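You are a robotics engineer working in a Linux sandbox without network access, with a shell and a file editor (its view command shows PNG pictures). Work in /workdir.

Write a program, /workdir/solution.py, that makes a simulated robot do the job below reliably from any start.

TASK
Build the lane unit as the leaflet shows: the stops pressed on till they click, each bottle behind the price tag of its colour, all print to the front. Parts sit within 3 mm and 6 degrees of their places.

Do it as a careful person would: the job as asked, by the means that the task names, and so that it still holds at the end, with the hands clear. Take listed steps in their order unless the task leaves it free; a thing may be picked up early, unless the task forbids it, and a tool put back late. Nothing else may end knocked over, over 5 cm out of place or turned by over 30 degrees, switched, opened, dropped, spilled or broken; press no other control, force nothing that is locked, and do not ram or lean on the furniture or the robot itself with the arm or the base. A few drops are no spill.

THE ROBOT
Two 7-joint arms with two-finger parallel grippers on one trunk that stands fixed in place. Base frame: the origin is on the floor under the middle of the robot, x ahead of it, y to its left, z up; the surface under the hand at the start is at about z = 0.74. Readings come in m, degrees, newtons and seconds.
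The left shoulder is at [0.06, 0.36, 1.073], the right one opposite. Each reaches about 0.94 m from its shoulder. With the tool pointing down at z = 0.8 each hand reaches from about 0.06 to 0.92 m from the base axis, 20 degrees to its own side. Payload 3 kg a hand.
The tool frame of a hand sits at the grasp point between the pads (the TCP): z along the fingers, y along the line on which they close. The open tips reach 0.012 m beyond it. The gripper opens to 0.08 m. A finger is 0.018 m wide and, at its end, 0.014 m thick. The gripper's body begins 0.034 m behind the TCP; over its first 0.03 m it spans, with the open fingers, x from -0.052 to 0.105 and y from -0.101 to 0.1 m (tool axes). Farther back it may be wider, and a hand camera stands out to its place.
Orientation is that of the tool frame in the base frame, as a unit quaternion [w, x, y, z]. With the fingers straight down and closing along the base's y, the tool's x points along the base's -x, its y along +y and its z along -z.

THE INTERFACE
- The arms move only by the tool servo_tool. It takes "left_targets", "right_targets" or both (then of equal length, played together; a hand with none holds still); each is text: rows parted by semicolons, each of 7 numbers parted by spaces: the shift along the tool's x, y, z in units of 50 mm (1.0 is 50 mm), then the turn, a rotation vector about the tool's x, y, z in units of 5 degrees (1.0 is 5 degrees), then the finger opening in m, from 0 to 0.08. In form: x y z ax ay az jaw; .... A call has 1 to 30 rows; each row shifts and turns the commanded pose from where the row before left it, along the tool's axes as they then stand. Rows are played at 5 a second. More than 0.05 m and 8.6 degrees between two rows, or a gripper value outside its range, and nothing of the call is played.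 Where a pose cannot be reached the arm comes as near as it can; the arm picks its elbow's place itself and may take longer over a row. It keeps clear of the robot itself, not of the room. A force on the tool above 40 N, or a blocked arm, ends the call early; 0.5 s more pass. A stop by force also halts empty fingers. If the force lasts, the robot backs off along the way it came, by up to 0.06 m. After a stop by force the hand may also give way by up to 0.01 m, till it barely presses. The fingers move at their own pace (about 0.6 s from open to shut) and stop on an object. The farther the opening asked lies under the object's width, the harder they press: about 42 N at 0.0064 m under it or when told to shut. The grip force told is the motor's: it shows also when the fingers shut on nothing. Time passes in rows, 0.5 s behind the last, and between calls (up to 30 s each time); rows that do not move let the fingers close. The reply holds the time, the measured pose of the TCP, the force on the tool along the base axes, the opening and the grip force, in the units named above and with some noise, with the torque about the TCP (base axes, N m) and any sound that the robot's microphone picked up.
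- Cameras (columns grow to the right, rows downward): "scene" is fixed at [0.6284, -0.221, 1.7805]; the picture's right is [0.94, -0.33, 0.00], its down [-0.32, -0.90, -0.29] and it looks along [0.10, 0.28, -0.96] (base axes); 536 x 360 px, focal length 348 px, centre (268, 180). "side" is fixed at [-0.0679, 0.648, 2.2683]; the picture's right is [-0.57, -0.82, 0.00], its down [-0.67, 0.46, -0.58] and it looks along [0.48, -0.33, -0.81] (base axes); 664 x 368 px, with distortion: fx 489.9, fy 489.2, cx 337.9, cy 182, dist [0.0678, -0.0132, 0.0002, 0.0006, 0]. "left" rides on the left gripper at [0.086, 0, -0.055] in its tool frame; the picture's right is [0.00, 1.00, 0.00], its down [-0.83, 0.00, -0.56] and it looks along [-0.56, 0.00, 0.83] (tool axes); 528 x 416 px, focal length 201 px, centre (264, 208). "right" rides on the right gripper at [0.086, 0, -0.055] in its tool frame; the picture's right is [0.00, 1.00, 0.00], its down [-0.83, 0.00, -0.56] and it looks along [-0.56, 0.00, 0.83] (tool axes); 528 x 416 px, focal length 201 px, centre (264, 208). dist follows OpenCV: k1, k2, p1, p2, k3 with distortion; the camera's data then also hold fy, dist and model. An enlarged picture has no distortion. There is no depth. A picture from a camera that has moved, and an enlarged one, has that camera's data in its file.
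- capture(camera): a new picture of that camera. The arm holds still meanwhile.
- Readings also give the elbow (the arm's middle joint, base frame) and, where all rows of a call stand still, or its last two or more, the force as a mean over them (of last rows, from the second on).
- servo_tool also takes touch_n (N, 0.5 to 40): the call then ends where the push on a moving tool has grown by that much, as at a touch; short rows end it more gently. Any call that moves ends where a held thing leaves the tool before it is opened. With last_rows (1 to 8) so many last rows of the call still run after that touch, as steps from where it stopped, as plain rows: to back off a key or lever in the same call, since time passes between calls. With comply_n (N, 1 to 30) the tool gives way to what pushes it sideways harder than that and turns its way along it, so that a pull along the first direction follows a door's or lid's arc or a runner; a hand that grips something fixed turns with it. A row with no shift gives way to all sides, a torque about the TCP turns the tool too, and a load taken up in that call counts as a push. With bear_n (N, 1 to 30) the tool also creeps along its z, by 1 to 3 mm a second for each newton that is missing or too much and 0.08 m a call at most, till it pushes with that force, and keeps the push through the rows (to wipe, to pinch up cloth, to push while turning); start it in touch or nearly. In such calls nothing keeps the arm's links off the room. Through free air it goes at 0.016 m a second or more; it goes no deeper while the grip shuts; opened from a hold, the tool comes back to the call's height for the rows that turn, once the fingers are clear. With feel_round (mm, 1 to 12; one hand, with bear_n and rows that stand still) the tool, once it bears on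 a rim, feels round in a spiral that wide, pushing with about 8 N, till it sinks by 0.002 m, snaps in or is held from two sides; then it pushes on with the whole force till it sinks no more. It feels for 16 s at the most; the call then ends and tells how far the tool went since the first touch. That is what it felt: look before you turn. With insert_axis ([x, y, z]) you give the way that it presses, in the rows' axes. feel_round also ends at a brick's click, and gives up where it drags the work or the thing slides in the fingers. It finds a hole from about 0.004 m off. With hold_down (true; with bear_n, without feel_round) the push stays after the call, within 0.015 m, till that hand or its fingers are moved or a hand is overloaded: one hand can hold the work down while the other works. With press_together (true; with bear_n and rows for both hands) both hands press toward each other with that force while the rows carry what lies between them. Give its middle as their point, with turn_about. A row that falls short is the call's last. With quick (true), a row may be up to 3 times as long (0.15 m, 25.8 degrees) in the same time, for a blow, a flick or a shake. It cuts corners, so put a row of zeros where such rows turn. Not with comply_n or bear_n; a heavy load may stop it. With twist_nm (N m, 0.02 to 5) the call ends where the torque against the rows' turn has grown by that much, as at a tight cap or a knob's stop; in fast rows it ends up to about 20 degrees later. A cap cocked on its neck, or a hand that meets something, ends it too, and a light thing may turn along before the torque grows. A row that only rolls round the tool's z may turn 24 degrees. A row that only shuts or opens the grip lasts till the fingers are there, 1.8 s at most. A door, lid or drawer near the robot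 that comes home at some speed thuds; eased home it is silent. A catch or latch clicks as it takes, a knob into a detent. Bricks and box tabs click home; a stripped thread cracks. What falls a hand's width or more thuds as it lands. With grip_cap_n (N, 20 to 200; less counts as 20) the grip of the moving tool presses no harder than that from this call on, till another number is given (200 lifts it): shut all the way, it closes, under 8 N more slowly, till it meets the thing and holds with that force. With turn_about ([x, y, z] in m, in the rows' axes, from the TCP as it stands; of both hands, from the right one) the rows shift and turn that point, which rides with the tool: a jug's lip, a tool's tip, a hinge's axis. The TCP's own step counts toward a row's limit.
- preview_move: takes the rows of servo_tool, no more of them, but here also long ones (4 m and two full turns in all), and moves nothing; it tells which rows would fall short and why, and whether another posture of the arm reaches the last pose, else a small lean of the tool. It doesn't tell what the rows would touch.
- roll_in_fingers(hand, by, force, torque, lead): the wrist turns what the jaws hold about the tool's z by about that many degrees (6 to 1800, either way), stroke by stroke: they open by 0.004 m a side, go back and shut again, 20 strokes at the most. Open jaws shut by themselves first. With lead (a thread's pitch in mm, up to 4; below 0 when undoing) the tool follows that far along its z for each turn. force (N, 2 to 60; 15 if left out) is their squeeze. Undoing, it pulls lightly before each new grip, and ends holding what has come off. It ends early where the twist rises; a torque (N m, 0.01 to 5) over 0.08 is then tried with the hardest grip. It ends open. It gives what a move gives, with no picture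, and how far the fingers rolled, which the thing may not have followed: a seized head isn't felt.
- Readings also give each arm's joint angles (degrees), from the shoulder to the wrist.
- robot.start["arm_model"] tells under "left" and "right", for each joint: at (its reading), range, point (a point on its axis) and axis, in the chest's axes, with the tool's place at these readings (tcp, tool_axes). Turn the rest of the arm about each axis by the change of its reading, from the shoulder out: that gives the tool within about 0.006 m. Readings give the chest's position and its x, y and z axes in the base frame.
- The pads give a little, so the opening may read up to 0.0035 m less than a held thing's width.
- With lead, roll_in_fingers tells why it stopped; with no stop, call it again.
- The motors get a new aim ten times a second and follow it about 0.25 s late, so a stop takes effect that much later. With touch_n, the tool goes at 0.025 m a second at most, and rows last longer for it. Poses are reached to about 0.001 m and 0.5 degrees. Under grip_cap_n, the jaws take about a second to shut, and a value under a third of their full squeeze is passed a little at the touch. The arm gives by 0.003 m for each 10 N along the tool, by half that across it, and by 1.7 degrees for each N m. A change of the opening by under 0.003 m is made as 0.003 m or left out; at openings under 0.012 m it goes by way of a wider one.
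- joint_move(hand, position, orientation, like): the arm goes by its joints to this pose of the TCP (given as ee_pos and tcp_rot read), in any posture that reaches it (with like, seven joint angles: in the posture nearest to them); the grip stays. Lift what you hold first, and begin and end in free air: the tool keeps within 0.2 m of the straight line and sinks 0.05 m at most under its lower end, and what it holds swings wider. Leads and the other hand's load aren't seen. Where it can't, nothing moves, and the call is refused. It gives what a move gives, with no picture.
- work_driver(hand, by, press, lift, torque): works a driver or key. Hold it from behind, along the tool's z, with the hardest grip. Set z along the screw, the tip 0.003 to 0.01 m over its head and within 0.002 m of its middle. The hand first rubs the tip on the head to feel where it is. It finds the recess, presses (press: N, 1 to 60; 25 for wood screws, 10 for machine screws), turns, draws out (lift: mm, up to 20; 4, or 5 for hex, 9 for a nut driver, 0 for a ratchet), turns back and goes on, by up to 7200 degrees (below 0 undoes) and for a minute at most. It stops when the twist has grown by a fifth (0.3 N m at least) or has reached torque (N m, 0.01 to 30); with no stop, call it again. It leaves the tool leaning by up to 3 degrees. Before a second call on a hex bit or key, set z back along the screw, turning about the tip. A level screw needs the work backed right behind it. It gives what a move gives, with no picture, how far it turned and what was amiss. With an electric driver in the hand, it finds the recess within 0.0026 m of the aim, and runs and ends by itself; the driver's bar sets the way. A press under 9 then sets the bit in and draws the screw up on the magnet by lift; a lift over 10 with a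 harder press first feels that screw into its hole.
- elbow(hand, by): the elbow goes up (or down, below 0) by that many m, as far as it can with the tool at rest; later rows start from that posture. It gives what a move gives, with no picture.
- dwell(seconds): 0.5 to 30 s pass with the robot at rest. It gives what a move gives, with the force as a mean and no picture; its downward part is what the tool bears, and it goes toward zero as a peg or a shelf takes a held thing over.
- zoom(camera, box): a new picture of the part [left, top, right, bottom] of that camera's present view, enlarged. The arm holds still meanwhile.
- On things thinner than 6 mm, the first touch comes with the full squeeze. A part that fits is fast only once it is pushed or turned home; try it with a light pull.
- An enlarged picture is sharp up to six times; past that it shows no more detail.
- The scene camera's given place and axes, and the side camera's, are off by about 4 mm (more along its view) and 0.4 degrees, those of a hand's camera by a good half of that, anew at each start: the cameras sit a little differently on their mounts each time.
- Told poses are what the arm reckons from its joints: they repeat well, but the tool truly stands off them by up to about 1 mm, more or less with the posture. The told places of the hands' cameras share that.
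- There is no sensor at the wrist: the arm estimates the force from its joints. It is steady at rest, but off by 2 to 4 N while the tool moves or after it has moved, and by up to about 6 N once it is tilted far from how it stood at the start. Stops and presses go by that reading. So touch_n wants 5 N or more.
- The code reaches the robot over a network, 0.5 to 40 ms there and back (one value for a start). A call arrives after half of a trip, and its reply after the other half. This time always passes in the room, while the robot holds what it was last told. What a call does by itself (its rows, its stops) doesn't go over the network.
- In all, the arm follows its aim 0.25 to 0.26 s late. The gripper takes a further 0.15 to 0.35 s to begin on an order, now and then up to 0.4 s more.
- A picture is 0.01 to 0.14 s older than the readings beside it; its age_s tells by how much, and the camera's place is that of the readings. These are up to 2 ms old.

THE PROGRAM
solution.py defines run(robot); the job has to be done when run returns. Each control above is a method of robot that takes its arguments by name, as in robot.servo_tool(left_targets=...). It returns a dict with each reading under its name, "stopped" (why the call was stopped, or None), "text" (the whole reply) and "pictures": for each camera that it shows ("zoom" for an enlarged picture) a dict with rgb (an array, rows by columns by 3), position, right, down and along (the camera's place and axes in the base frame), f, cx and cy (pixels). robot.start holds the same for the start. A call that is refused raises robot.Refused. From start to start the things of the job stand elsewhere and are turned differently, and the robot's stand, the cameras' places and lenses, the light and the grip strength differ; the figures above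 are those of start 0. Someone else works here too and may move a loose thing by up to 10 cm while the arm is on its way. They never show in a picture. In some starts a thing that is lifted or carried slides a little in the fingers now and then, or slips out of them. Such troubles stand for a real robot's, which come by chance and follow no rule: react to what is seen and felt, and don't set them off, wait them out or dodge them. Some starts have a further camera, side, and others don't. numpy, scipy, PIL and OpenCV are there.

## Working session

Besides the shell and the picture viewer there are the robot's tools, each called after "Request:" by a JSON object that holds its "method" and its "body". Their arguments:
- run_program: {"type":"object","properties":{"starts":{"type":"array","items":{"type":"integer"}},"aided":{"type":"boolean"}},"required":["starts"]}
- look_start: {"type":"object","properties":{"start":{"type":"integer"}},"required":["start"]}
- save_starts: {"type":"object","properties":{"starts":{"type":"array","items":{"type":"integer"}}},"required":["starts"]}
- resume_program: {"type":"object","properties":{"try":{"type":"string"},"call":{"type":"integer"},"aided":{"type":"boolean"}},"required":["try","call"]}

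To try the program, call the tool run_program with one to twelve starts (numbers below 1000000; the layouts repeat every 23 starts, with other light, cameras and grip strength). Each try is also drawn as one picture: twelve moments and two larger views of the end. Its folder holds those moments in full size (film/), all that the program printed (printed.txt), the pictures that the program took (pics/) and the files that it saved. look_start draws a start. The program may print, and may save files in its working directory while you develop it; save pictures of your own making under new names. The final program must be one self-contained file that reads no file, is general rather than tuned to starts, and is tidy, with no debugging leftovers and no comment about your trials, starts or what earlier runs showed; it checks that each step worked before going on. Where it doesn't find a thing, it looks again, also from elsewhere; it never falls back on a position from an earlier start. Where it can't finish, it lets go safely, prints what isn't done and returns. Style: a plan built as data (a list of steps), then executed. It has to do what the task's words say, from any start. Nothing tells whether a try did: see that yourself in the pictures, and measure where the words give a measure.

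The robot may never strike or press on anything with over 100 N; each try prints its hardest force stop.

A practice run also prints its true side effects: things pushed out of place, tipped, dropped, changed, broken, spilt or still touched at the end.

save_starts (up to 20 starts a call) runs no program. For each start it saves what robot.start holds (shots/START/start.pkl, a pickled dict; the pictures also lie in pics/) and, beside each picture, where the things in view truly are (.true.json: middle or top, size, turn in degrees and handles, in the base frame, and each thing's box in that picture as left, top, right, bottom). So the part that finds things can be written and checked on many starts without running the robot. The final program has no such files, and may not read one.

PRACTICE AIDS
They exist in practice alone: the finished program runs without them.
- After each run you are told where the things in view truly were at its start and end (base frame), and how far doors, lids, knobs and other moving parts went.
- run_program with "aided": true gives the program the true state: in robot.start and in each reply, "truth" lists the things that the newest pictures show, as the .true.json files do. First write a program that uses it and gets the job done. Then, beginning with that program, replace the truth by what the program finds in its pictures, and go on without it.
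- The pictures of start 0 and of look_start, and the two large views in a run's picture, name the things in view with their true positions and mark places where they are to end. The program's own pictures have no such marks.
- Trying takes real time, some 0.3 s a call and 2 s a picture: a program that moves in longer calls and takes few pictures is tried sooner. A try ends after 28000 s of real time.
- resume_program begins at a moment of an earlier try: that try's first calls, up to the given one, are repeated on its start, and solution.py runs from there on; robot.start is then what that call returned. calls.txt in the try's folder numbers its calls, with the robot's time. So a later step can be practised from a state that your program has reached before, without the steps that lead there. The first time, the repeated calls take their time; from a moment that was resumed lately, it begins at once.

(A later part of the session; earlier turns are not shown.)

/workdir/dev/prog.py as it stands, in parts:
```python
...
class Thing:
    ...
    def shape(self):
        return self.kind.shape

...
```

Request:
{"method": "run_program", "body": {"starts": [161,162,163,164,165,166,167,168,169,170,171,172]}}

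```text
start 161: the program ran to its end; ended at 948 s after 653 calls; force stops 0; side effects: none; picture: runs/042_start161/film.png
truly, at the start (base frame, m): lane divider middle [0.665, 0.437, 0.77], turned -90.0 degrees; lane divider middle [0.665, 0.392, 0.77], turned -90.0 degrees; lane divider middle [0.665, 0.347, 0.77], turned -90.0 degrees; lane divider middle [0.665, 0.302, 0.77], turned -90.0 degrees; front fence middle [0.802, 0.38, 0.764], turned -90.0 degrees; back board middle [0.868, 0.38, 0.821], turned -90.0 degrees; price tag middle [0.745, -0.26, 0.763], turned -90.0 degrees; small shampoo bottle middle [0.838, -0.194, 0.791], turned -56.0 degrees; price tag middle [0.745, -0.11, 0.763], turned -90.0 degrees; small conditioner bottle middle [0.943, -0.192, 0.791], turned -132.0 degrees; price tag middle [0.745, -0.185, 0.763], turned -90.0 degrees; small conditioner bottle middle [0.819, -0.08, 0.791], turned -99.0 degrees; lane stop middle [0.644, -0.044, 0.77], turned -66.0 degrees; lane stop middle [0.682, -0.169, 0.77], turned -70.0 degrees; lane stop middle [0.632, -0.292, 0.77], turned -66.0 degrees; lane unit base middle [0.765, 0.1, 0.755], turned -90.0 degrees
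truly, at the end (base frame, m): lane divider middle [0.778, 0.016, 0.778], turned -90.0 degrees; lane divider middle [0.778, 0.127, 0.778], turned -90.0 degrees; lane divider middle [0.779, 0.184, 0.778], turned -90.0 degrees; lane divider middle [0.778, 0.072, 0.778], turned -90.0 degrees; front fence middle [0.724, 0.1, 0.772], turned -90.0 degrees; back board middle [0.832, 0.099, 0.829], turned -90.0 degrees; price tag middle [0.698, 0.156, 0.771], turned -90.0 degrees; small shampoo bottle middle [0.744, 0.156, 0.805], turned -91.0 degrees; price tag middle [0.698, 0.1, 0.771], turned -90.0 degrees; small conditioner bottle middle [0.745, 0.101, 0.805], turned -90.0 degrees; price tag middle [0.698, 0.044, 0.771], turned -90.0 degrees; small conditioner bottle middle [0.746, 0.043, 0.805], turned -91.0 degrees; lane stop middle [0.774, 0.156, 0.784], turned -90.0 degrees; lane stop middle [0.774, 0.1, 0.784], turned -90.0 degrees; lane stop middle [0.774, 0.044, 0.784], turned -91.0 degrees
right stop: the part slipped out of the fingers
orange tag: the part slipped out of the fingers
The lane unit is built.

start 162: the program ran to its end; ended at 826 s after 604 calls; force stops 0; side effects: none; picture: runs/042_start162/film.png
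truly, at the start (base frame, m): lane divider middle [0.665, 0.337, 0.77], turned -90.0 degrees; lane divider middle [0.665, 0.292, 0.77], turned -90.0 degrees; lane divider middle [0.665, 0.247, 0.77], turned -90.0 degrees; lane divider middle [0.665, 0.202, 0.77], turned -90.0 degrees; front fence middle [0.802, 0.28, 0.764], turned -90.0 degrees; back board middle [0.868, 0.28, 0.821], turned -90.0 degrees; price tag middle [0.745, -0.36, 0.763], turned -90.0 degrees; small shampoo bottle middle [0.801, -0.178, 0.791], turned -71.0 degrees; price tag middle [0.745, -0.21, 0.763], turned -90.0 degrees; small conditioner bottle middle [0.836, -0.321, 0.791], turned -87.0 degrees; price tag middle [0.745, -0.285, 0.763], turned -90.0 degrees; small conditioner bottle middle [0.855, -0.253, 0.791], turned -101.0 degrees; lane stop middle [0.638, -0.158, 0.755], turned -119.0 degrees; lane stop middle [0.628, -0.285, 0.77], turned -67.0 degrees; lane stop middle [0.592, -0.345, 0.77], turned -46.0 degrees; lane unit base middle [0.765, 0.0, 0.755], turned -90.0 degrees
truly, at the end (base frame, m): lane divider middle [0.778, 0.084, 0.778], turned -90.0 degrees; lane divider middle [0.778, -0.084, 0.778], turned -90.0 degrees; lane divider middle [0.778, 0.028, 0.778], turned -90.0 degrees; lane divider middle [0.778, -0.028, 0.778], turned -90.0 degrees; front fence middle [0.724, 0.0, 0.772], turned -90.0 degrees; back board middle [0.833, 0.0, 0.829], turned -90.0 degrees; price tag middle [0.698, 0.055, 0.771], turned -90.0 degrees; small shampoo bottle middle [0.745, 0.056, 0.805], turned -90.0 degrees; price tag middle [0.698, -0.001, 0.771], turned -90.0 degrees; small conditioner bottle middle [0.744, 0.002, 0.805], turned -91.0 degrees; price tag middle [0.698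, -0.056, 0.771], turned -90.0 degrees; small conditioner bottle middle [0.744, -0.055, 0.805], turned -90.0 degrees; lane stop middle [0.774, 0.056, 0.784], turned -90.0 degrees; lane stop middle [0.774, -0.056, 0.784], turned -90.0 degrees; lane stop middle [0.774, 0.0, 0.784], turned -90.0 degrees
middle left divider: the part does not sit in its place
The lane unit is built.

start 163: the program ran to its end; ended at 793 s after 573 calls; force stops 0; side effects: none; picture: runs/042_start163/film.png
truly, at the start (base frame, m): lane divider middle [0.665, 0.387, 0.77], turned -90.0 degrees; lane divider middle [0.665, 0.342, 0.77], turned -90.0 degrees; lane divider middle [0.665, 0.297, 0.77], turned -90.0 degrees; lane divider middle [0.665, 0.252, 0.77], turned -90.0 degrees; front fence middle [0.802, 0.33, 0.764], turned -90.0 degrees; back board middle [0.868, 0.33, 0.821], turned -90.0 degrees; price tag middle [0.745, -0.31, 0.763], turned -90.0 degrees; small shampoo bottle middle [0.894, -0.175, 0.791], turned -86.0 degrees; price tag middle [0.745, -0.16, 0.763], turned -90.0 degrees; small conditioner bottle middle [0.826, -0.326, 0.791], turned -136.0 degrees; price tag middle [0.745, -0.235, 0.763], turned -90.0 degrees; small conditioner bottle middle [0.815, -0.13, 0.791], turned -109.0 degrees; lane stop middle [0.687, -0.192, 0.77], turned -63.0 degrees; lane stop middle [0.615, -0.128, 0.755], turned 150.0 degrees; lane stop middle [0.633, -0.311, 0.77], turned -73.0 degrees; lane unit base middle [0.765, 0.05, 0.755], turned -90.0 degrees
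truly, at the end (base frame, m): lane divider middle [0.778, 0.078, 0.778], turned -90.0 degrees; lane divider middle [0.777, 0.134, 0.778], turned -90.0 degrees; lane divider middle [0.778, -0.034, 0.778], turned -90.0 degrees; lane divider middle [0.778, 0.022, 0.778], turned -90.0 degrees; front fence middle [0.724, 0.05, 0.772], turned -90.0 degrees; back board middle [0.832, 0.05, 0.829], turned -90.0 degrees; price tag middle [0.698, 0.106, 0.771], turned -90.0 degrees; small shampoo bottle middle [0.743, 0.105, 0.805], turned -89.0 degrees; price tag middle [0.698, 0.05, 0.771], turned -90.0 degrees; small conditioner bottle middle [0.743, 0.052, 0.805], turned -90.0 degrees; price tag middle [0.698, -0.006, 0.771], turned -90.0 degrees; small conditioner bottle middle [0.743, -0.006, 0.805], turned -91.0 degrees; lane stop middle [0.774, -0.006, 0.784], turned -90.0 degrees; lane stop middle [0.773, 0.106, 0.784], turned -89.0 degrees; lane stop middle [0.773, 0.05, 0.784], turned -90.0 degrees
middle right divider: the part does not sit in its place
The lane unit is built.

start 164: the program ran to its end; ended at 707 s after 526 calls; force stops 0; side effects: none; picture: runs/042_start164/film.png
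truly, at the start (base frame, m): lane divider middle [0.665, 0.438, 0.77], turned -90.0 degrees; lane divider middle [0.665, 0.393, 0.77], turned -90.0 degrees; lane divider middle [0.665, 0.347, 0.77], turned -90.0 degrees; lane divider middle [0.665, 0.302, 0.77], turned -90.0 degrees; front fence middle [0.802, 0.38, 0.764], turned -90.0 degrees; back board middle [0.868, 0.38, 0.821], turned -90.0 degrees; price tag middle [0.745, -0.26, 0.763], turned -90.0 degrees; small shampoo bottle middle [0.871, -0.19, 0.791], turned -72.0 degrees; price tag middle [0.745, -0.11, 0.763], turned -90.0 degrees; small conditioner bottle middle [0.843, -0.3, 0.791], turned -110.0 degrees; price tag middle [0.745, -0.185, 0.763], turned -90.0 degrees; small conditioner bottle middle [0.824, -0.082, 0.791], turned 0.0 degrees; lane stop middle [0.644, -0.012, 0.77], turned -81.0 degrees; lane stop middle [0.577, -0.103, 0.77], turned -99.0 degrees; lane stop middle [0.621, -0.296, 0.77], turned -86.0 degrees; lane unit base middle [0.765, 0.1, 0.755], turned -90.0 degrees
truly, at the end (base frame, m): lane divider middle [0.778, 0.016, 0.778], turned -90.0 degrees; lane divider middle [0.779, 0.128, 0.778], turned -90.0 degrees; lane divider middle [0.778, 0.184, 0.778], turned -90.0 degrees; lane divider middle [0.778, 0.072, 0.778], turned -90.0 degrees; front fence middle [0.724, 0.1, 0.772], turned -90.0 degrees; back board middle [0.832, 0.1, 0.829], turned -90.0 degrees; price tag middle [0.698, 0.156, 0.771], turned -90.0 degrees; small shampoo bottle middle [0.744, 0.157, 0.805], turned -90.0 degrees; price tag middle [0.698, 0.1, 0.771], turned -90.0 degrees; small conditioner bottle middle [0.744, 0.099, 0.805], turned -90.0 degrees; price tag middle [0.698, 0.044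, 0.771], turned -90.0 degrees; small conditioner bottle middle [0.744, 0.044, 0.805], turned -91.0 degrees; lane stop middle [0.774, 0.156, 0.784], turned -90.0 degrees; lane stop middle [0.774, 0.044, 0.784], turned -90.0 degrees; lane stop middle [0.774, 0.1, 0.784], turned -90.0 degrees
The lane unit is built.

start 165: the program ran to its end; ended at 762 s after 563 calls; force stops 0; side effects: none; picture: runs/042_start165/film.png
truly, at the start (base frame, m): lane divider middle [0.665, 0.337, 0.77], turned -90.0 degrees; lane divider middle [0.665, 0.292, 0.77], turned -90.0 degrees; lane divider middle [0.665, 0.247, 0.77], turned -90.0 degrees; lane divider middle [0.665, 0.202, 0.77], turned -90.0 degrees; front fence middle [0.802, 0.28, 0.764], turned -90.0 degrees; back board middle [0.868, 0.28, 0.821], turned -90.0 degrees; price tag middle [0.745, -0.36, 0.763], turned -90.0 degrees; small shampoo bottle middle [0.95, -0.259, 0.791], turned -66.0 degrees; price tag middle [0.745, -0.21, 0.763], turned -90.0 degrees; small conditioner bottle middle [0.812, -0.379, 0.791], turned -74.0 degrees; price tag middle [0.745, -0.285, 0.763], turned -90.0 degrees; small conditioner bottle middle [0.808, -0.16, 0.791], turned -46.0 degrees; lane stop middle [0.633, -0.2, 0.77], turned -101.0 degrees; lane stop middle [0.634, -0.289, 0.755], turned -125.0 degrees; lane stop middle [0.655, -0.388, 0.77], turned -38.0 degrees; lane unit base middle [0.765, 0.0, 0.755], turned -90.0 degrees
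truly, at the end (base frame, m): lane divider middle [0.777, 0.083, 0.778], turned -90.0 degrees; lane divider middle [0.778, -0.085, 0.778], turned -89.0 degrees; lane divider middle [0.777, 0.027, 0.778], turned -89.0 degrees; lane divider middle [0.777, -0.029, 0.778], turned -89.0 degrees; front fence middle [0.723, -0.001, 0.772], turned -89.0 degrees; back board middle [0.831, 0.0, 0.829], turned -90.0 degrees; price tag middle [0.697, 0.054, 0.771], turned -90.0 degrees; small shampoo bottle middle [0.742, 0.055, 0.805], turned -90.0 degrees; price tag middle [0.697, -0.001, 0.771], turned -90.0 degrees; small conditioner bottle middle [0.744, 0.0, 0.805], turned -91.0 degrees; price tag middle [0.698, -0.057, 0.771], turned -89.0 degrees; small conditioner bottle middle [0.744, -0.057, 0.805], turned -90.0 degrees; lane stop middle [0.773, -0.057, 0.784], turned -90.0 degrees; lane stop middle [0.772, 0.055, 0.784], turned -90.0 degrees; lane stop middle [0.773, -0.001, 0.784], turned -90.0 degrees
The lane unit is built.

start 166: the program ran to its end; ended at 820 s after 604 calls; force stops 0; side effects: none; picture: runs/042_start166/film.png
truly, at the start (base frame, m): lane divider middle [0.665, 0.388, 0.77], turned -90.0 degrees; lane divider middle [0.665, 0.343, 0.77], turned -90.0 degrees; lane divider middle [0.665, 0.297, 0.77], turned -90.0 degrees; lane divider middle [0.665, 0.252, 0.77], turned -90.0 degrees; front fence middle [0.802, 0.33, 0.764], turned -90.0 degrees; back board middle [0.868, 0.33, 0.821], turned -90.0 degrees; price tag middle [0.745, -0.31, 0.763], turned -90.0 degrees; small shampoo bottle middle [0.797, -0.238, 0.791], turned -72.0 degrees; price tag middle [0.745, -0.16, 0.763], turned -90.0 degrees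; small conditioner bottle middle [0.867, -0.284, 0.791], turned -126.0 degrees; price tag middle [0.745, -0.235, 0.763], turned -90.0 degrees; small conditioner bottle middle [0.824, -0.146, 0.791], turned -55.0 degrees; lane stop middle [0.615, -0.031, 0.755], turned -95.0 degrees; lane stop middle [0.635, -0.192, 0.755], turned 154.0 degrees; lane stop middle [0.583, -0.273, 0.77], turned -77.0 degrees; lane unit base middle [0.765, 0.05, 0.755], turned -90.0 degrees
truly, at the end (base frame, m): lane divider middle [0.778, 0.078, 0.778], turned -90.0 degrees; lane divider middle [0.778, 0.134, 0.778], turned -90.0 degrees; lane divider middle [0.778, -0.034, 0.778], turned -90.0 degrees; lane divider middle [0.778, 0.022, 0.778], turned -90.0 degrees; front fence middle [0.724, 0.05, 0.772], turned -90.0 degrees; back board middle [0.832, 0.05, 0.829], turned -90.0 degrees; price tag middle [0.698, 0.106, 0.771], turned -90.0 degrees; small shampoo bottle middle [0.743, 0.106, 0.805], turned -90.0 degrees; price tag middle [0.698, 0.05, 0.771], turned -90.0 degrees; small conditioner bottle middle [0.744, 0.05, 0.805], turned -91.0 degrees; price tag middle [0.698, -0.006, 0.771], turned -90.0 degrees; small conditioner bottle middle [0.744, -0.006, 0.805], turned -91.0 degrees; lane stop middle [0.774, 0.106, 0.784], turned -90.0 degrees; lane stop middle [0.774, 0.05, 0.784], turned -90.0 degrees; lane stop middle [0.774, -0.006, 0.784], turned -90.0 degrees
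The lane unit is built.

start 167: the program ran to its end; ended at 738 s after 529 calls; force stops 0; side effects: none; picture: runs/042_start167/film.png
truly, at the start (base frame, m): lane divider middle [0.665, 0.287, 0.77], turned -90.0 degrees; lane divider middle [0.665, 0.242, 0.77], turned -90.0 degrees; lane divider middle [0.665, 0.197, 0.77], turned -90.0 degrees; lane divider middle [0.665, 0.152, 0.77], turned -90.0 degrees; front fence middle [0.802, 0.23, 0.764], turned -90.0 degrees; back board middle [0.868, 0.23, 0.821], turned -90.0 degrees; price tag middle [0.745, -0.41, 0.763], turned -90.0 degrees; small shampoo bottle middle [0.955, -0.316, 0.791], turned -59.0 degrees; price tag middle [0.745, -0.26, 0.763], turned -90.0 degrees; small conditioner bottle middle [0.791, -0.467, 0.791], turned -123.0 degrees; price tag middle [0.745, -0.335, 0.763], turned -90.0 degrees; small conditioner bottle middle [0.947, -0.23, 0.791], turned -79.0 degrees; lane stop middle [0.631, -0.188, 0.755], turned 160.0 degrees; lane stop middle [0.609, -0.29, 0.77], turned -64.0 degrees; lane stop middle [0.655, -0.398, 0.77], turned -60.0 degrees; lane unit base middle [0.765, -0.05, 0.755], turned -90.0 degrees
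truly, at the end (base frame, m): lane divider middle [0.778, -0.078, 0.778], turned -90.0 degrees; lane divider middle [0.778, 0.034, 0.778], turned -90.0 degrees; lane divider middle [0.778, -0.134, 0.778], turned -90.0 degrees; lane divider middle [0.778, -0.022, 0.778], turned -90.0 degrees; front fence middle [0.724, -0.05, 0.772], turned -90.0 degrees; back board middle [0.832, -0.05, 0.829], turned -90.0 degrees; price tag middle [0.698, 0.006, 0.771], turned -90.0 degrees; small shampoo bottle middle [0.744, 0.005, 0.805], turned -90.0 degrees; price tag middle [0.698, -0.05, 0.771], turned -90.0 degrees; small conditioner bottle middle [0.744, -0.048, 0.805], turned -90.0 degrees; price tag middle [0.698, -0.106, 0.771], turned -90.0 degrees; small conditioner bottle middle [0.743, -0.106, 0.805], turned -91.0 degrees; lane stop middle [0.774, -0.05, 0.784], turned -90.0 degrees; lane stop middle [0.774, -0.106, 0.784], turned -90.0 degrees; lane stop middle [0.774, 0.006, 0.784], turned -91.0 degrees
The lane unit is built.

start 168: the program ran to its end; ended at 856 s after 609 calls; force stops 0; side effects: none; picture: runs/042_start168/film.png
truly, at the start (base frame, m): lane divider middle [0.665, 0.387, 0.77], turned -90.0 degrees; lane divider middle [0.665, 0.342, 0.77], turned -90.0 degrees; lane divider middle [0.665, 0.297, 0.77], turned -90.0 degrees; lane divider middle [0.665, 0.252, 0.77], turned -90.0 degrees; front fence middle [0.802, 0.33, 0.764], turned -90.0 degrees; back board middle [0.868, 0.33, 0.821], turned -90.0 degrees; price tag middle [0.745, -0.31, 0.763], turned -90.0 degrees; small shampoo bottle middle [0.859, -0.247, 0.791], turned -114.0 degrees; price tag middle [0.745, -0.16, 0.763], turned -90.0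 degrees; small conditioner bottle middle [0.909, -0.341, 0.791], turned -132.0 degrees; price tag middle [0.745, -0.235, 0.763], turned -90.0 degrees; small conditioner bottle middle [0.903, -0.114, 0.791], turned -51.0 degrees; lane stop middle [0.623, -0.168, 0.77], turned -103.0 degrees; lane stop middle [0.656, -0.238, 0.77], turned -122.0 degrees; lane stop middle [0.63, -0.317, 0.755], turned 35.0 degrees; lane unit base middle [0.765, 0.05, 0.755], turned -90.0 degrees
truly, at the end (base frame, m): lane divider middle [0.778, 0.078, 0.778], turned -90.0 degrees; lane divider middle [0.777, 0.134, 0.778], turned -90.0 degrees; lane divider middle [0.777, -0.034, 0.778], turned -90.0 degrees; lane divider middle [0.777, 0.022, 0.778], turned -90.0 degrees; front fence middle [0.724, 0.049, 0.772], turned -90.0 degrees; back board middle [0.832, 0.05, 0.829], turned -90.0 degrees; price tag middle [0.698, 0.106, 0.771], turned -90.0 degrees; small shampoo bottle middle [0.744, 0.106, 0.805], turned -90.0 degrees; price tag middle [0.698, 0.05, 0.771], turned -90.0 degrees; small conditioner bottle middle [0.744, 0.05, 0.805], turned -90.0 degrees; price tag middle [0.698, -0.006, 0.771], turned -90.0 degrees; small conditioner bottle middle [0.744, -0.006, 0.805], turned -91.0 degrees; lane stop middle [0.773, -0.006, 0.784], turned -91.0 degrees; lane stop middle [0.773, 0.05, 0.784], turned -90.0 degrees; lane stop middle [0.773, 0.106, 0.784], turned -90.0 degrees
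right divider: the part slipped out of the fingers
The lane unit is built.

start 169: the program ran to its end; ended at 717 s after 522 calls; force stops 0; side effects: none; picture: runs/042_start169/film.png
truly, at the start (base frame, m): lane divider middle [0.665, 0.337, 0.77], turned -90.0 degrees; lane divider middle [0.665, 0.292, 0.77], turned -90.0 degrees; lane divider middle [0.665, 0.247, 0.77], turned -90.0 degrees; lane divider middle [0.665, 0.202, 0.77], turned -90.0 degrees; front fence middle [0.802, 0.28, 0.764], turned -90.0 degrees; back board middle [0.868, 0.28, 0.821], turned -90.0 degrees; price tag middle [0.745, -0.36, 0.763], turned -90.0 degrees; small shampoo bottle middle [0.818, -0.306, 0.791], turned -54.0 degrees; price tag middle [0.745, -0.21, 0.763], turned -90.0 degrees; small conditioner bottle middle [0.879, -0.325, 0.791], turned 43.0 degrees; price tag middle [0.745, -0.285, 0.763], turned -90.0 degrees; small conditioner bottle middle [0.848, -0.182, 0.791], turned -66.0 degrees; lane stop middle [0.656, -0.165, 0.77], turned -47.0 degrees; lane stop middle [0.592, -0.217, 0.77], turned -104.0 degrees; lane stop middle [0.664, -0.334, 0.77], turned -33.0 degrees; lane unit base middle [0.765, 0.0, 0.755], turned -90.0 degrees
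truly, at the end (base frame, m): lane divider middle [0.778, 0.084, 0.778], turned -90.0 degrees; lane divider middle [0.778, -0.084, 0.778], turned -90.0 degrees; lane divider middle [0.778, 0.027, 0.778], turned -90.0 degrees; lane divider middle [0.778, -0.029, 0.778], turned -90.0 degrees; front fence middle [0.724, 0.0, 0.772], turned -90.0 degrees; back board middle [0.832, -0.001, 0.829], turned -90.0 degrees; price tag middle [0.698, 0.056, 0.771], turned -90.0 degrees; small shampoo bottle middle [0.745, 0.055, 0.805], turned -90.0 degrees; price tag middle [0.698, 0.0, 0.771], turned -90.0 degrees; small conditioner bottle middle [0.744, -0.001, 0.805], turned -88.0 degrees; price tag middle [0.698, -0.057, 0.771], turned -90.0 degrees; small conditioner bottle middle [0.744, -0.057, 0.805], turned -91.0 degrees; lane stop middle [0.774, -0.056, 0.784], turned -91.0 degrees; lane stop middle [0.774, 0.0, 0.784], turned -90.0 degrees; lane stop middle [0.774, 0.056, 0.784], turned -90.0 degrees
The lane unit is built.

start 170: the program ran to its end; ended at 799 s after 566 calls; force stops 0; side effects: none; picture: runs/042_start170/film.png
truly, at the start (base frame, m): lane divider middle [0.665, 0.287, 0.77], turned -90.0 degrees; lane divider middle [0.665, 0.242, 0.77], turned -90.0 degrees; lane divider middle [0.665, 0.197, 0.77], turned -90.0 degrees; lane divider middle [0.665, 0.152, 0.77], turned -90.0 degrees; front fence middle [0.802, 0.23, 0.764], turned -90.0 degrees; back board middle [0.868, 0.23, 0.821], turned -90.0 degrees; price tag middle [0.745, -0.41, 0.763], turned -90.0 degrees; small shampoo bottle middle [0.896, -0.322, 0.791], turned -41.0 degrees; price tag middle [0.745, -0.26, 0.763], turned -90.0 degrees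; small conditioner bottle middle [0.96, -0.357, 0.791], turned -94.0 degrees; price tag middle [0.745, -0.335, 0.763], turned -90.0 degrees; small conditioner bottle middle [0.849, -0.233, 0.791], turned -77.0 degrees; lane stop middle [0.609, -0.207, 0.77], turned -95.0 degrees; lane stop middle [0.67, -0.313, 0.755], turned -123.0 degrees; lane stop middle [0.588, -0.433, 0.77], turned -79.0 degrees; lane unit base middle [0.765, -0.05, 0.755], turned -90.0 degrees
truly, at the end (base frame, m): lane divider middle [0.778, -0.079, 0.778], turned -90.0 degrees; lane divider middle [0.778, 0.034, 0.778], turned -90.0 degrees; lane divider middle [0.779, -0.134, 0.778], turned -90.0 degrees; lane divider middle [0.778, -0.022, 0.778], turned -90.0 degrees; front fence middle [0.724, -0.05, 0.772], turned -90.0 degrees; back board middle [0.833, -0.051, 0.829], turned -90.0 degrees; price tag middle [0.698, 0.006, 0.771], turned -90.0 degrees; small shampoo bottle middle [0.743, 0.006, 0.805], turned -92.0 degrees; price tag middle [0.698, -0.051, 0.771], turned -90.0 degrees; small conditioner bottle middle [0.745, -0.051, 0.805], turned -90.0 degrees; price tag middle [0.698, -0.106, 0.771], turned -90.0 degrees; small conditioner bottle middle [0.743, -0.106, 0.805], turned -91.0 degrees; lane stop middle [0.774, 0.006, 0.784], turned -90.0 degrees; lane stop middle [0.774, -0.05, 0.784], turned -90.0 degrees; lane stop middle [0.774, -0.106, 0.784], turned -90.0 degrees
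The lane unit is built.

start 171: the program ran to its end; ended at 747 s after 548 calls; force stops 0; side effects: none; picture: runs/042_start171/film.png
truly, at the start (base frame, m): lane divider middle [0.665, 0.388, 0.77], turned -90.0 degrees; lane divider middle [0.665, 0.343, 0.77], turned -90.0 degrees; lane divider middle [0.665, 0.297, 0.77], turned -90.0 degrees; lane divider middle [0.665, 0.252, 0.77], turned -90.0 degrees; front fence middle [0.802, 0.33, 0.764], turned -90.0 degrees; back board middle [0.868, 0.33, 0.821], turned -90.0 degrees; price tag middle [0.745, -0.31, 0.763], turned -90.0 degrees; small shampoo bottle middle [0.818, -0.265, 0.791], turned -45.0 degrees; price tag middle [0.745, -0.16, 0.763], turned -90.0 degrees; small conditioner bottle middle [0.905, -0.341, 0.791], turned 142.0 degrees; price tag middle [0.745, -0.235, 0.763], turned -90.0 degrees; small conditioner bottle middle [0.817, -0.117, 0.791], turned 11.0 degrees; lane stop middle [0.605, -0.038, 0.77], turned -42.0 degrees; lane stop middle [0.659, -0.116, 0.77], turned -115.0 degrees; lane stop middle [0.599, -0.193, 0.77], turned -51.0 degrees; lane unit base middle [0.765, 0.05, 0.755], turned -90.0 degrees
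truly, at the end (base frame, m): lane divider middle [0.778, 0.078, 0.778], turned -90.0 degrees; lane divider middle [0.778, 0.134, 0.778], turned -90.0 degrees; lane divider middle [0.778, -0.034, 0.778], turned -90.0 degrees; lane divider middle [0.778, 0.022, 0.778], turned -90.0 degrees; front fence middle [0.724, 0.05, 0.772], turned -90.0 degrees; back board middle [0.832, 0.05, 0.829], turned -90.0 degrees; price tag middle [0.698, 0.106, 0.771], turned -90.0 degrees; small shampoo bottle middle [0.744, 0.106, 0.805], turned -90.0 degrees; price tag middle [0.698, 0.05, 0.771], turned -90.0 degrees; small conditioner bottle middle [0.744, 0.05, 0.805], turned -90.0 degrees; price tag middle [0.698, -0.006, 0.771], turned -90.0 degrees; small conditioner bottle middle [0.744, -0.006, 0.805], turned -91.0 degrees; lane stop middle [0.774, -0.006, 0.784], turned -91.0 degrees; lane stop middle [0.774, 0.106, 0.784], turned -90.0 degrees; lane stop middle [0.774, 0.05, 0.784], turned -91.0 degrees
The lane unit is built.

start 172: the program ran to its end; ended at 841 s after 624 calls; force stops 0; side effects: none; picture: runs/042_start172/film.png
truly, at the start (base frame, m): lane divider middle [0.665, 0.387, 0.77], turned -90.0 degrees; lane divider middle [0.665, 0.342, 0.77], turned -90.0 degrees; lane divider middle [0.665, 0.297, 0.77], turned -90.0 degrees; lane divider middle [0.665, 0.252, 0.77], turned -90.0 degrees; front fence middle [0.802, 0.33, 0.764], turned -90.0 degrees; back board middle [0.868, 0.33, 0.821], turned -90.0 degrees; price tag middle [0.745, -0.31, 0.763], turned -90.0 degrees; small shampoo bottle middle [0.812, -0.235, 0.791], turned -53.0 degrees; price tag middle [0.745, -0.16, 0.763], turned -90.0 degrees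; small conditioner bottle middle [0.834, -0.31, 0.791], turned -171.0 degrees; price tag middle [0.745, -0.235, 0.763], turned -90.0 degrees; small conditioner bottle middle [0.859, -0.121, 0.791], turned -98.0 degrees; lane stop middle [0.693, -0.174, 0.77], turned -71.0 degrees; lane stop middle [0.681, -0.295, 0.77], turned -97.0 degrees; lane stop middle [0.607, -0.219, 0.755], turned -172.0 degrees; lane unit base middle [0.765, 0.05, 0.755], turned -90.0 degrees
truly, at the end (base frame, m): lane divider middle [0.778, 0.077, 0.778], turned -90.0 degrees; lane divider middle [0.778, 0.133, 0.778], turned -90.0 degrees; lane divider middle [0.778, -0.035, 0.778], turned -90.0 degrees; lane divider middle [0.778, 0.021, 0.778], turned -90.0 degrees; front fence middle [0.724, 0.049, 0.772], turned -90.0 degrees; back board middle [0.832, 0.05, 0.829], turned -90.0 degrees; price tag middle [0.698, 0.106, 0.771], turned -90.0 degrees; small shampoo bottle middle [0.743, 0.105, 0.805], turned -90.0 degrees; price tag middle [0.698, 0.05, 0.771], turned -90.0 degrees; small conditioner bottle middle [0.744, 0.049, 0.805], turned -90.0 degrees; price tag middle [0.698, -0.006, 0.771], turned -90.0 degrees; small conditioner bottle middle [0.744, -0.004, 0.805], turned -91.0 degrees; lane stop middle [0.774, -0.006, 0.784], turned -90.0 degrees; lane stop middle [0.774, 0.05, 0.784], turned -90.0 degrees; lane stop middle [0.774, 0.106, 0.784], turned -89.0 degrees
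middle right divider: the part does not sit in its place
yellow tag: the part slipped out of the fingers
The lane unit is built.
```

```bash
cd /workdir && grep -n -A22 "def in_place" src/*.py | cut -d- -f3- | head -14; grep -n -A26 "def sits" src/d_scene.py | cut -d- -f2-; grep -n "^UPRIGHT\|^SLOT_LEAN" src/*.py; cat > /tmp/ends.py <<'E'
import sys,glob,cv2,numpy as np
ims=[]
for d in sorted(glob.glob(sys.argv[1])):
    f=sorted(glob.glob(d+'/pics/*_zoom.png'),key=lambda s:int(s.split('/')[-1].split('_')[0]))[-1]
    im=cv2.imread(f)[::-1,::-1]; h,w=im.shape[:2]
    im=np.ascontiguousarray(cv2.resize(im[int(h*.12):int(h*.88),int(w*.2):int(w*.8)],(330,330),interpolation=cv2.INTER_AREA))
    cv2.putText(im,d.split('start')[1],(4,18),0,.6,(0,255,255),2); ims.append(im)
while len(ims)%4: ims.append(0*ims[0])
cv2.imwrite(sys.argv[2],np.vstack([np.hstack(ims[i:i+4]) for i in range(0,len(ims),4)]))
E
python3 /tmp/ends.py 'runs/042_*' /tmp/ends042.png; for d in runs/040_* runs/041_* runs/037_*; do grep -h "sits bottle" $d/log.txt | tail -3 | sed -E 's/.*bottle\/(.)[a-z]* (.).*-> +.*\((\S+) (\S+) (\S+)\)\(.*\) (TRUTH d(\(.*\)))?.*/\1\2 \3 \4 \7;/' | tr '\n' ' ' | cut -c1-150; echo; done 2>/dev/null | grep . | head -24
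```

```text
src/d_scene.py:29:def in_place(part, place, lean):
    if part.pose is None or np.any(np.abs(apply(part.pose - place, part.shape.middle)) > (4, 3, 3)):
        return False
    fault = rotvec(inv(place) @ part.pose)
    return np.hypot(*fault[:2]) < (1.5 if part.kind is BOARD else lean) and abs(fault[2]) < 5


def freedom_of(thing, slack):
    """A resting thing or an upright bottle may only slide and spin; any other may move every way."""
    rise = 0.02 if thing.resting or thing.kind is BOTTLE and thing.pose[2, 2] > 0.9999 else slack
    return Freedom(thing, shift(thing.middle), (slack, slack, rise, rise, rise, slack))


class Scene:
263:    def sits(self, part, pictures, lean=UPRIGHT):
        """Tells whether a part that was built in is in its place; one that stands high or leans is loose again."""
        if part.kind is STOP:
            return self.hides_post(part, pictures)
        seat, place, trials = part.seat, self.base.pose @ part.seat, []
        if support(pictures, part, self.known(part))[1] < 2.5 * part.shape.extent:
            return True
        part.seat = None
        for rank, pose in enumerate(near_places(place)):
            self.judge(part, pictures, pose, False)
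            trials.append((self.share(part, pictures) - 0.12 * bool(rank), part.pose))
        share, part.pose = max(trials, key=lambda trial: trial[0])
        self.face(part, pictures, place)
        if share < 0.36:
            part.pose = part.was = place
            if self.find(part, pictures) and distance(part.pose, place) > 6:
                part.pose = place
                part.lose()
        if in_place(part, place, lean):
            part.seat = seat
        return part.seat is not None
src/d_scene.py:5:UPRIGHT = 3.5                # a part that leans more is set upright, if the fingers can get at it
src/d_scene.py:6:SLOT_LEAN = 8.0              # a slot lets a plate lean by nearly 6 degrees, and the pictures may add 2
oT -21.0 -56.5 ; yT -20.9 -1.4 ; gT -22.5 56.5 ; 
oT -21.8 -55.7 ; yT -21.0 0.5 ; gT -20.2 55.2 ; 
oT -20.2 -56.1 ; yT -20.3 -0.5 ; gT -20.1 56.2 ; 
oT -21.4 -55.2 ; yT -21.0 0.8 ; gT -20.6 57.3 ; 
oT -22.0 -56.5 ; yT -20.5 0.6 ; gT -20.0 56.0 ; 
oT -20.1 -56.2 ; yT -21.6 1.1 ; gT -20.4 55.9 ; 
oT -20.5 -55.4 ; yT -21.3 0.2 ; gT -20.6 56.9 ; 
oT -21.2 -56.7 ; yT -19.8 -0.4 ; gT -20.5 55.8 ; 
oT -20.5 -57.2 ; yT -20.1 -0.2 ; gT -21.3 56.0 ; 
oT -21.9 -57.2 ; yT -19.8 -0.5 ; gT -20.7 56.2 ; 
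oT -20.5 -55.5 ; yT -22.7 1.5 ; gT -20.9 56.8 ; 
oT -21.9 -56.2 ; yT -20.7 -0.5 ; gT -20.6 56.3 ; 
oT -20.3 -56.0 ; yT -21.5 0.6 ; gT -21.9 57.5 ; 
oT -20.9 -56.9 ; yT -20.5 0.3 ; gT -19.6 57.1 ; 
oT -19.8 -55.5 ; yT -21.5 0.3 ; gT -21.7 56.6 ; 
oT -22.1 -56.5 ; yT -22.8 0.7 ; gT -20.8 56.1 ; 
oT -21.2 -56.2 ; yT -20.2 -0.4 ; gT -21.1 55.8 ; 
oT -22.4 -55.7 ; yT -20.9 0.4 ; gT -20.8 56.0 ; 
oT -22.1 -56.7 ; yT -22.4 -0.3 ; gT -21.4 56.6 ; 
oT -20.4 -55.8 ; yT -23.6 -1.1 ; gT -20.4 56.8 ; 
oT -21.8 -56.6 ; yT -21.2 -0.9 ; 
```

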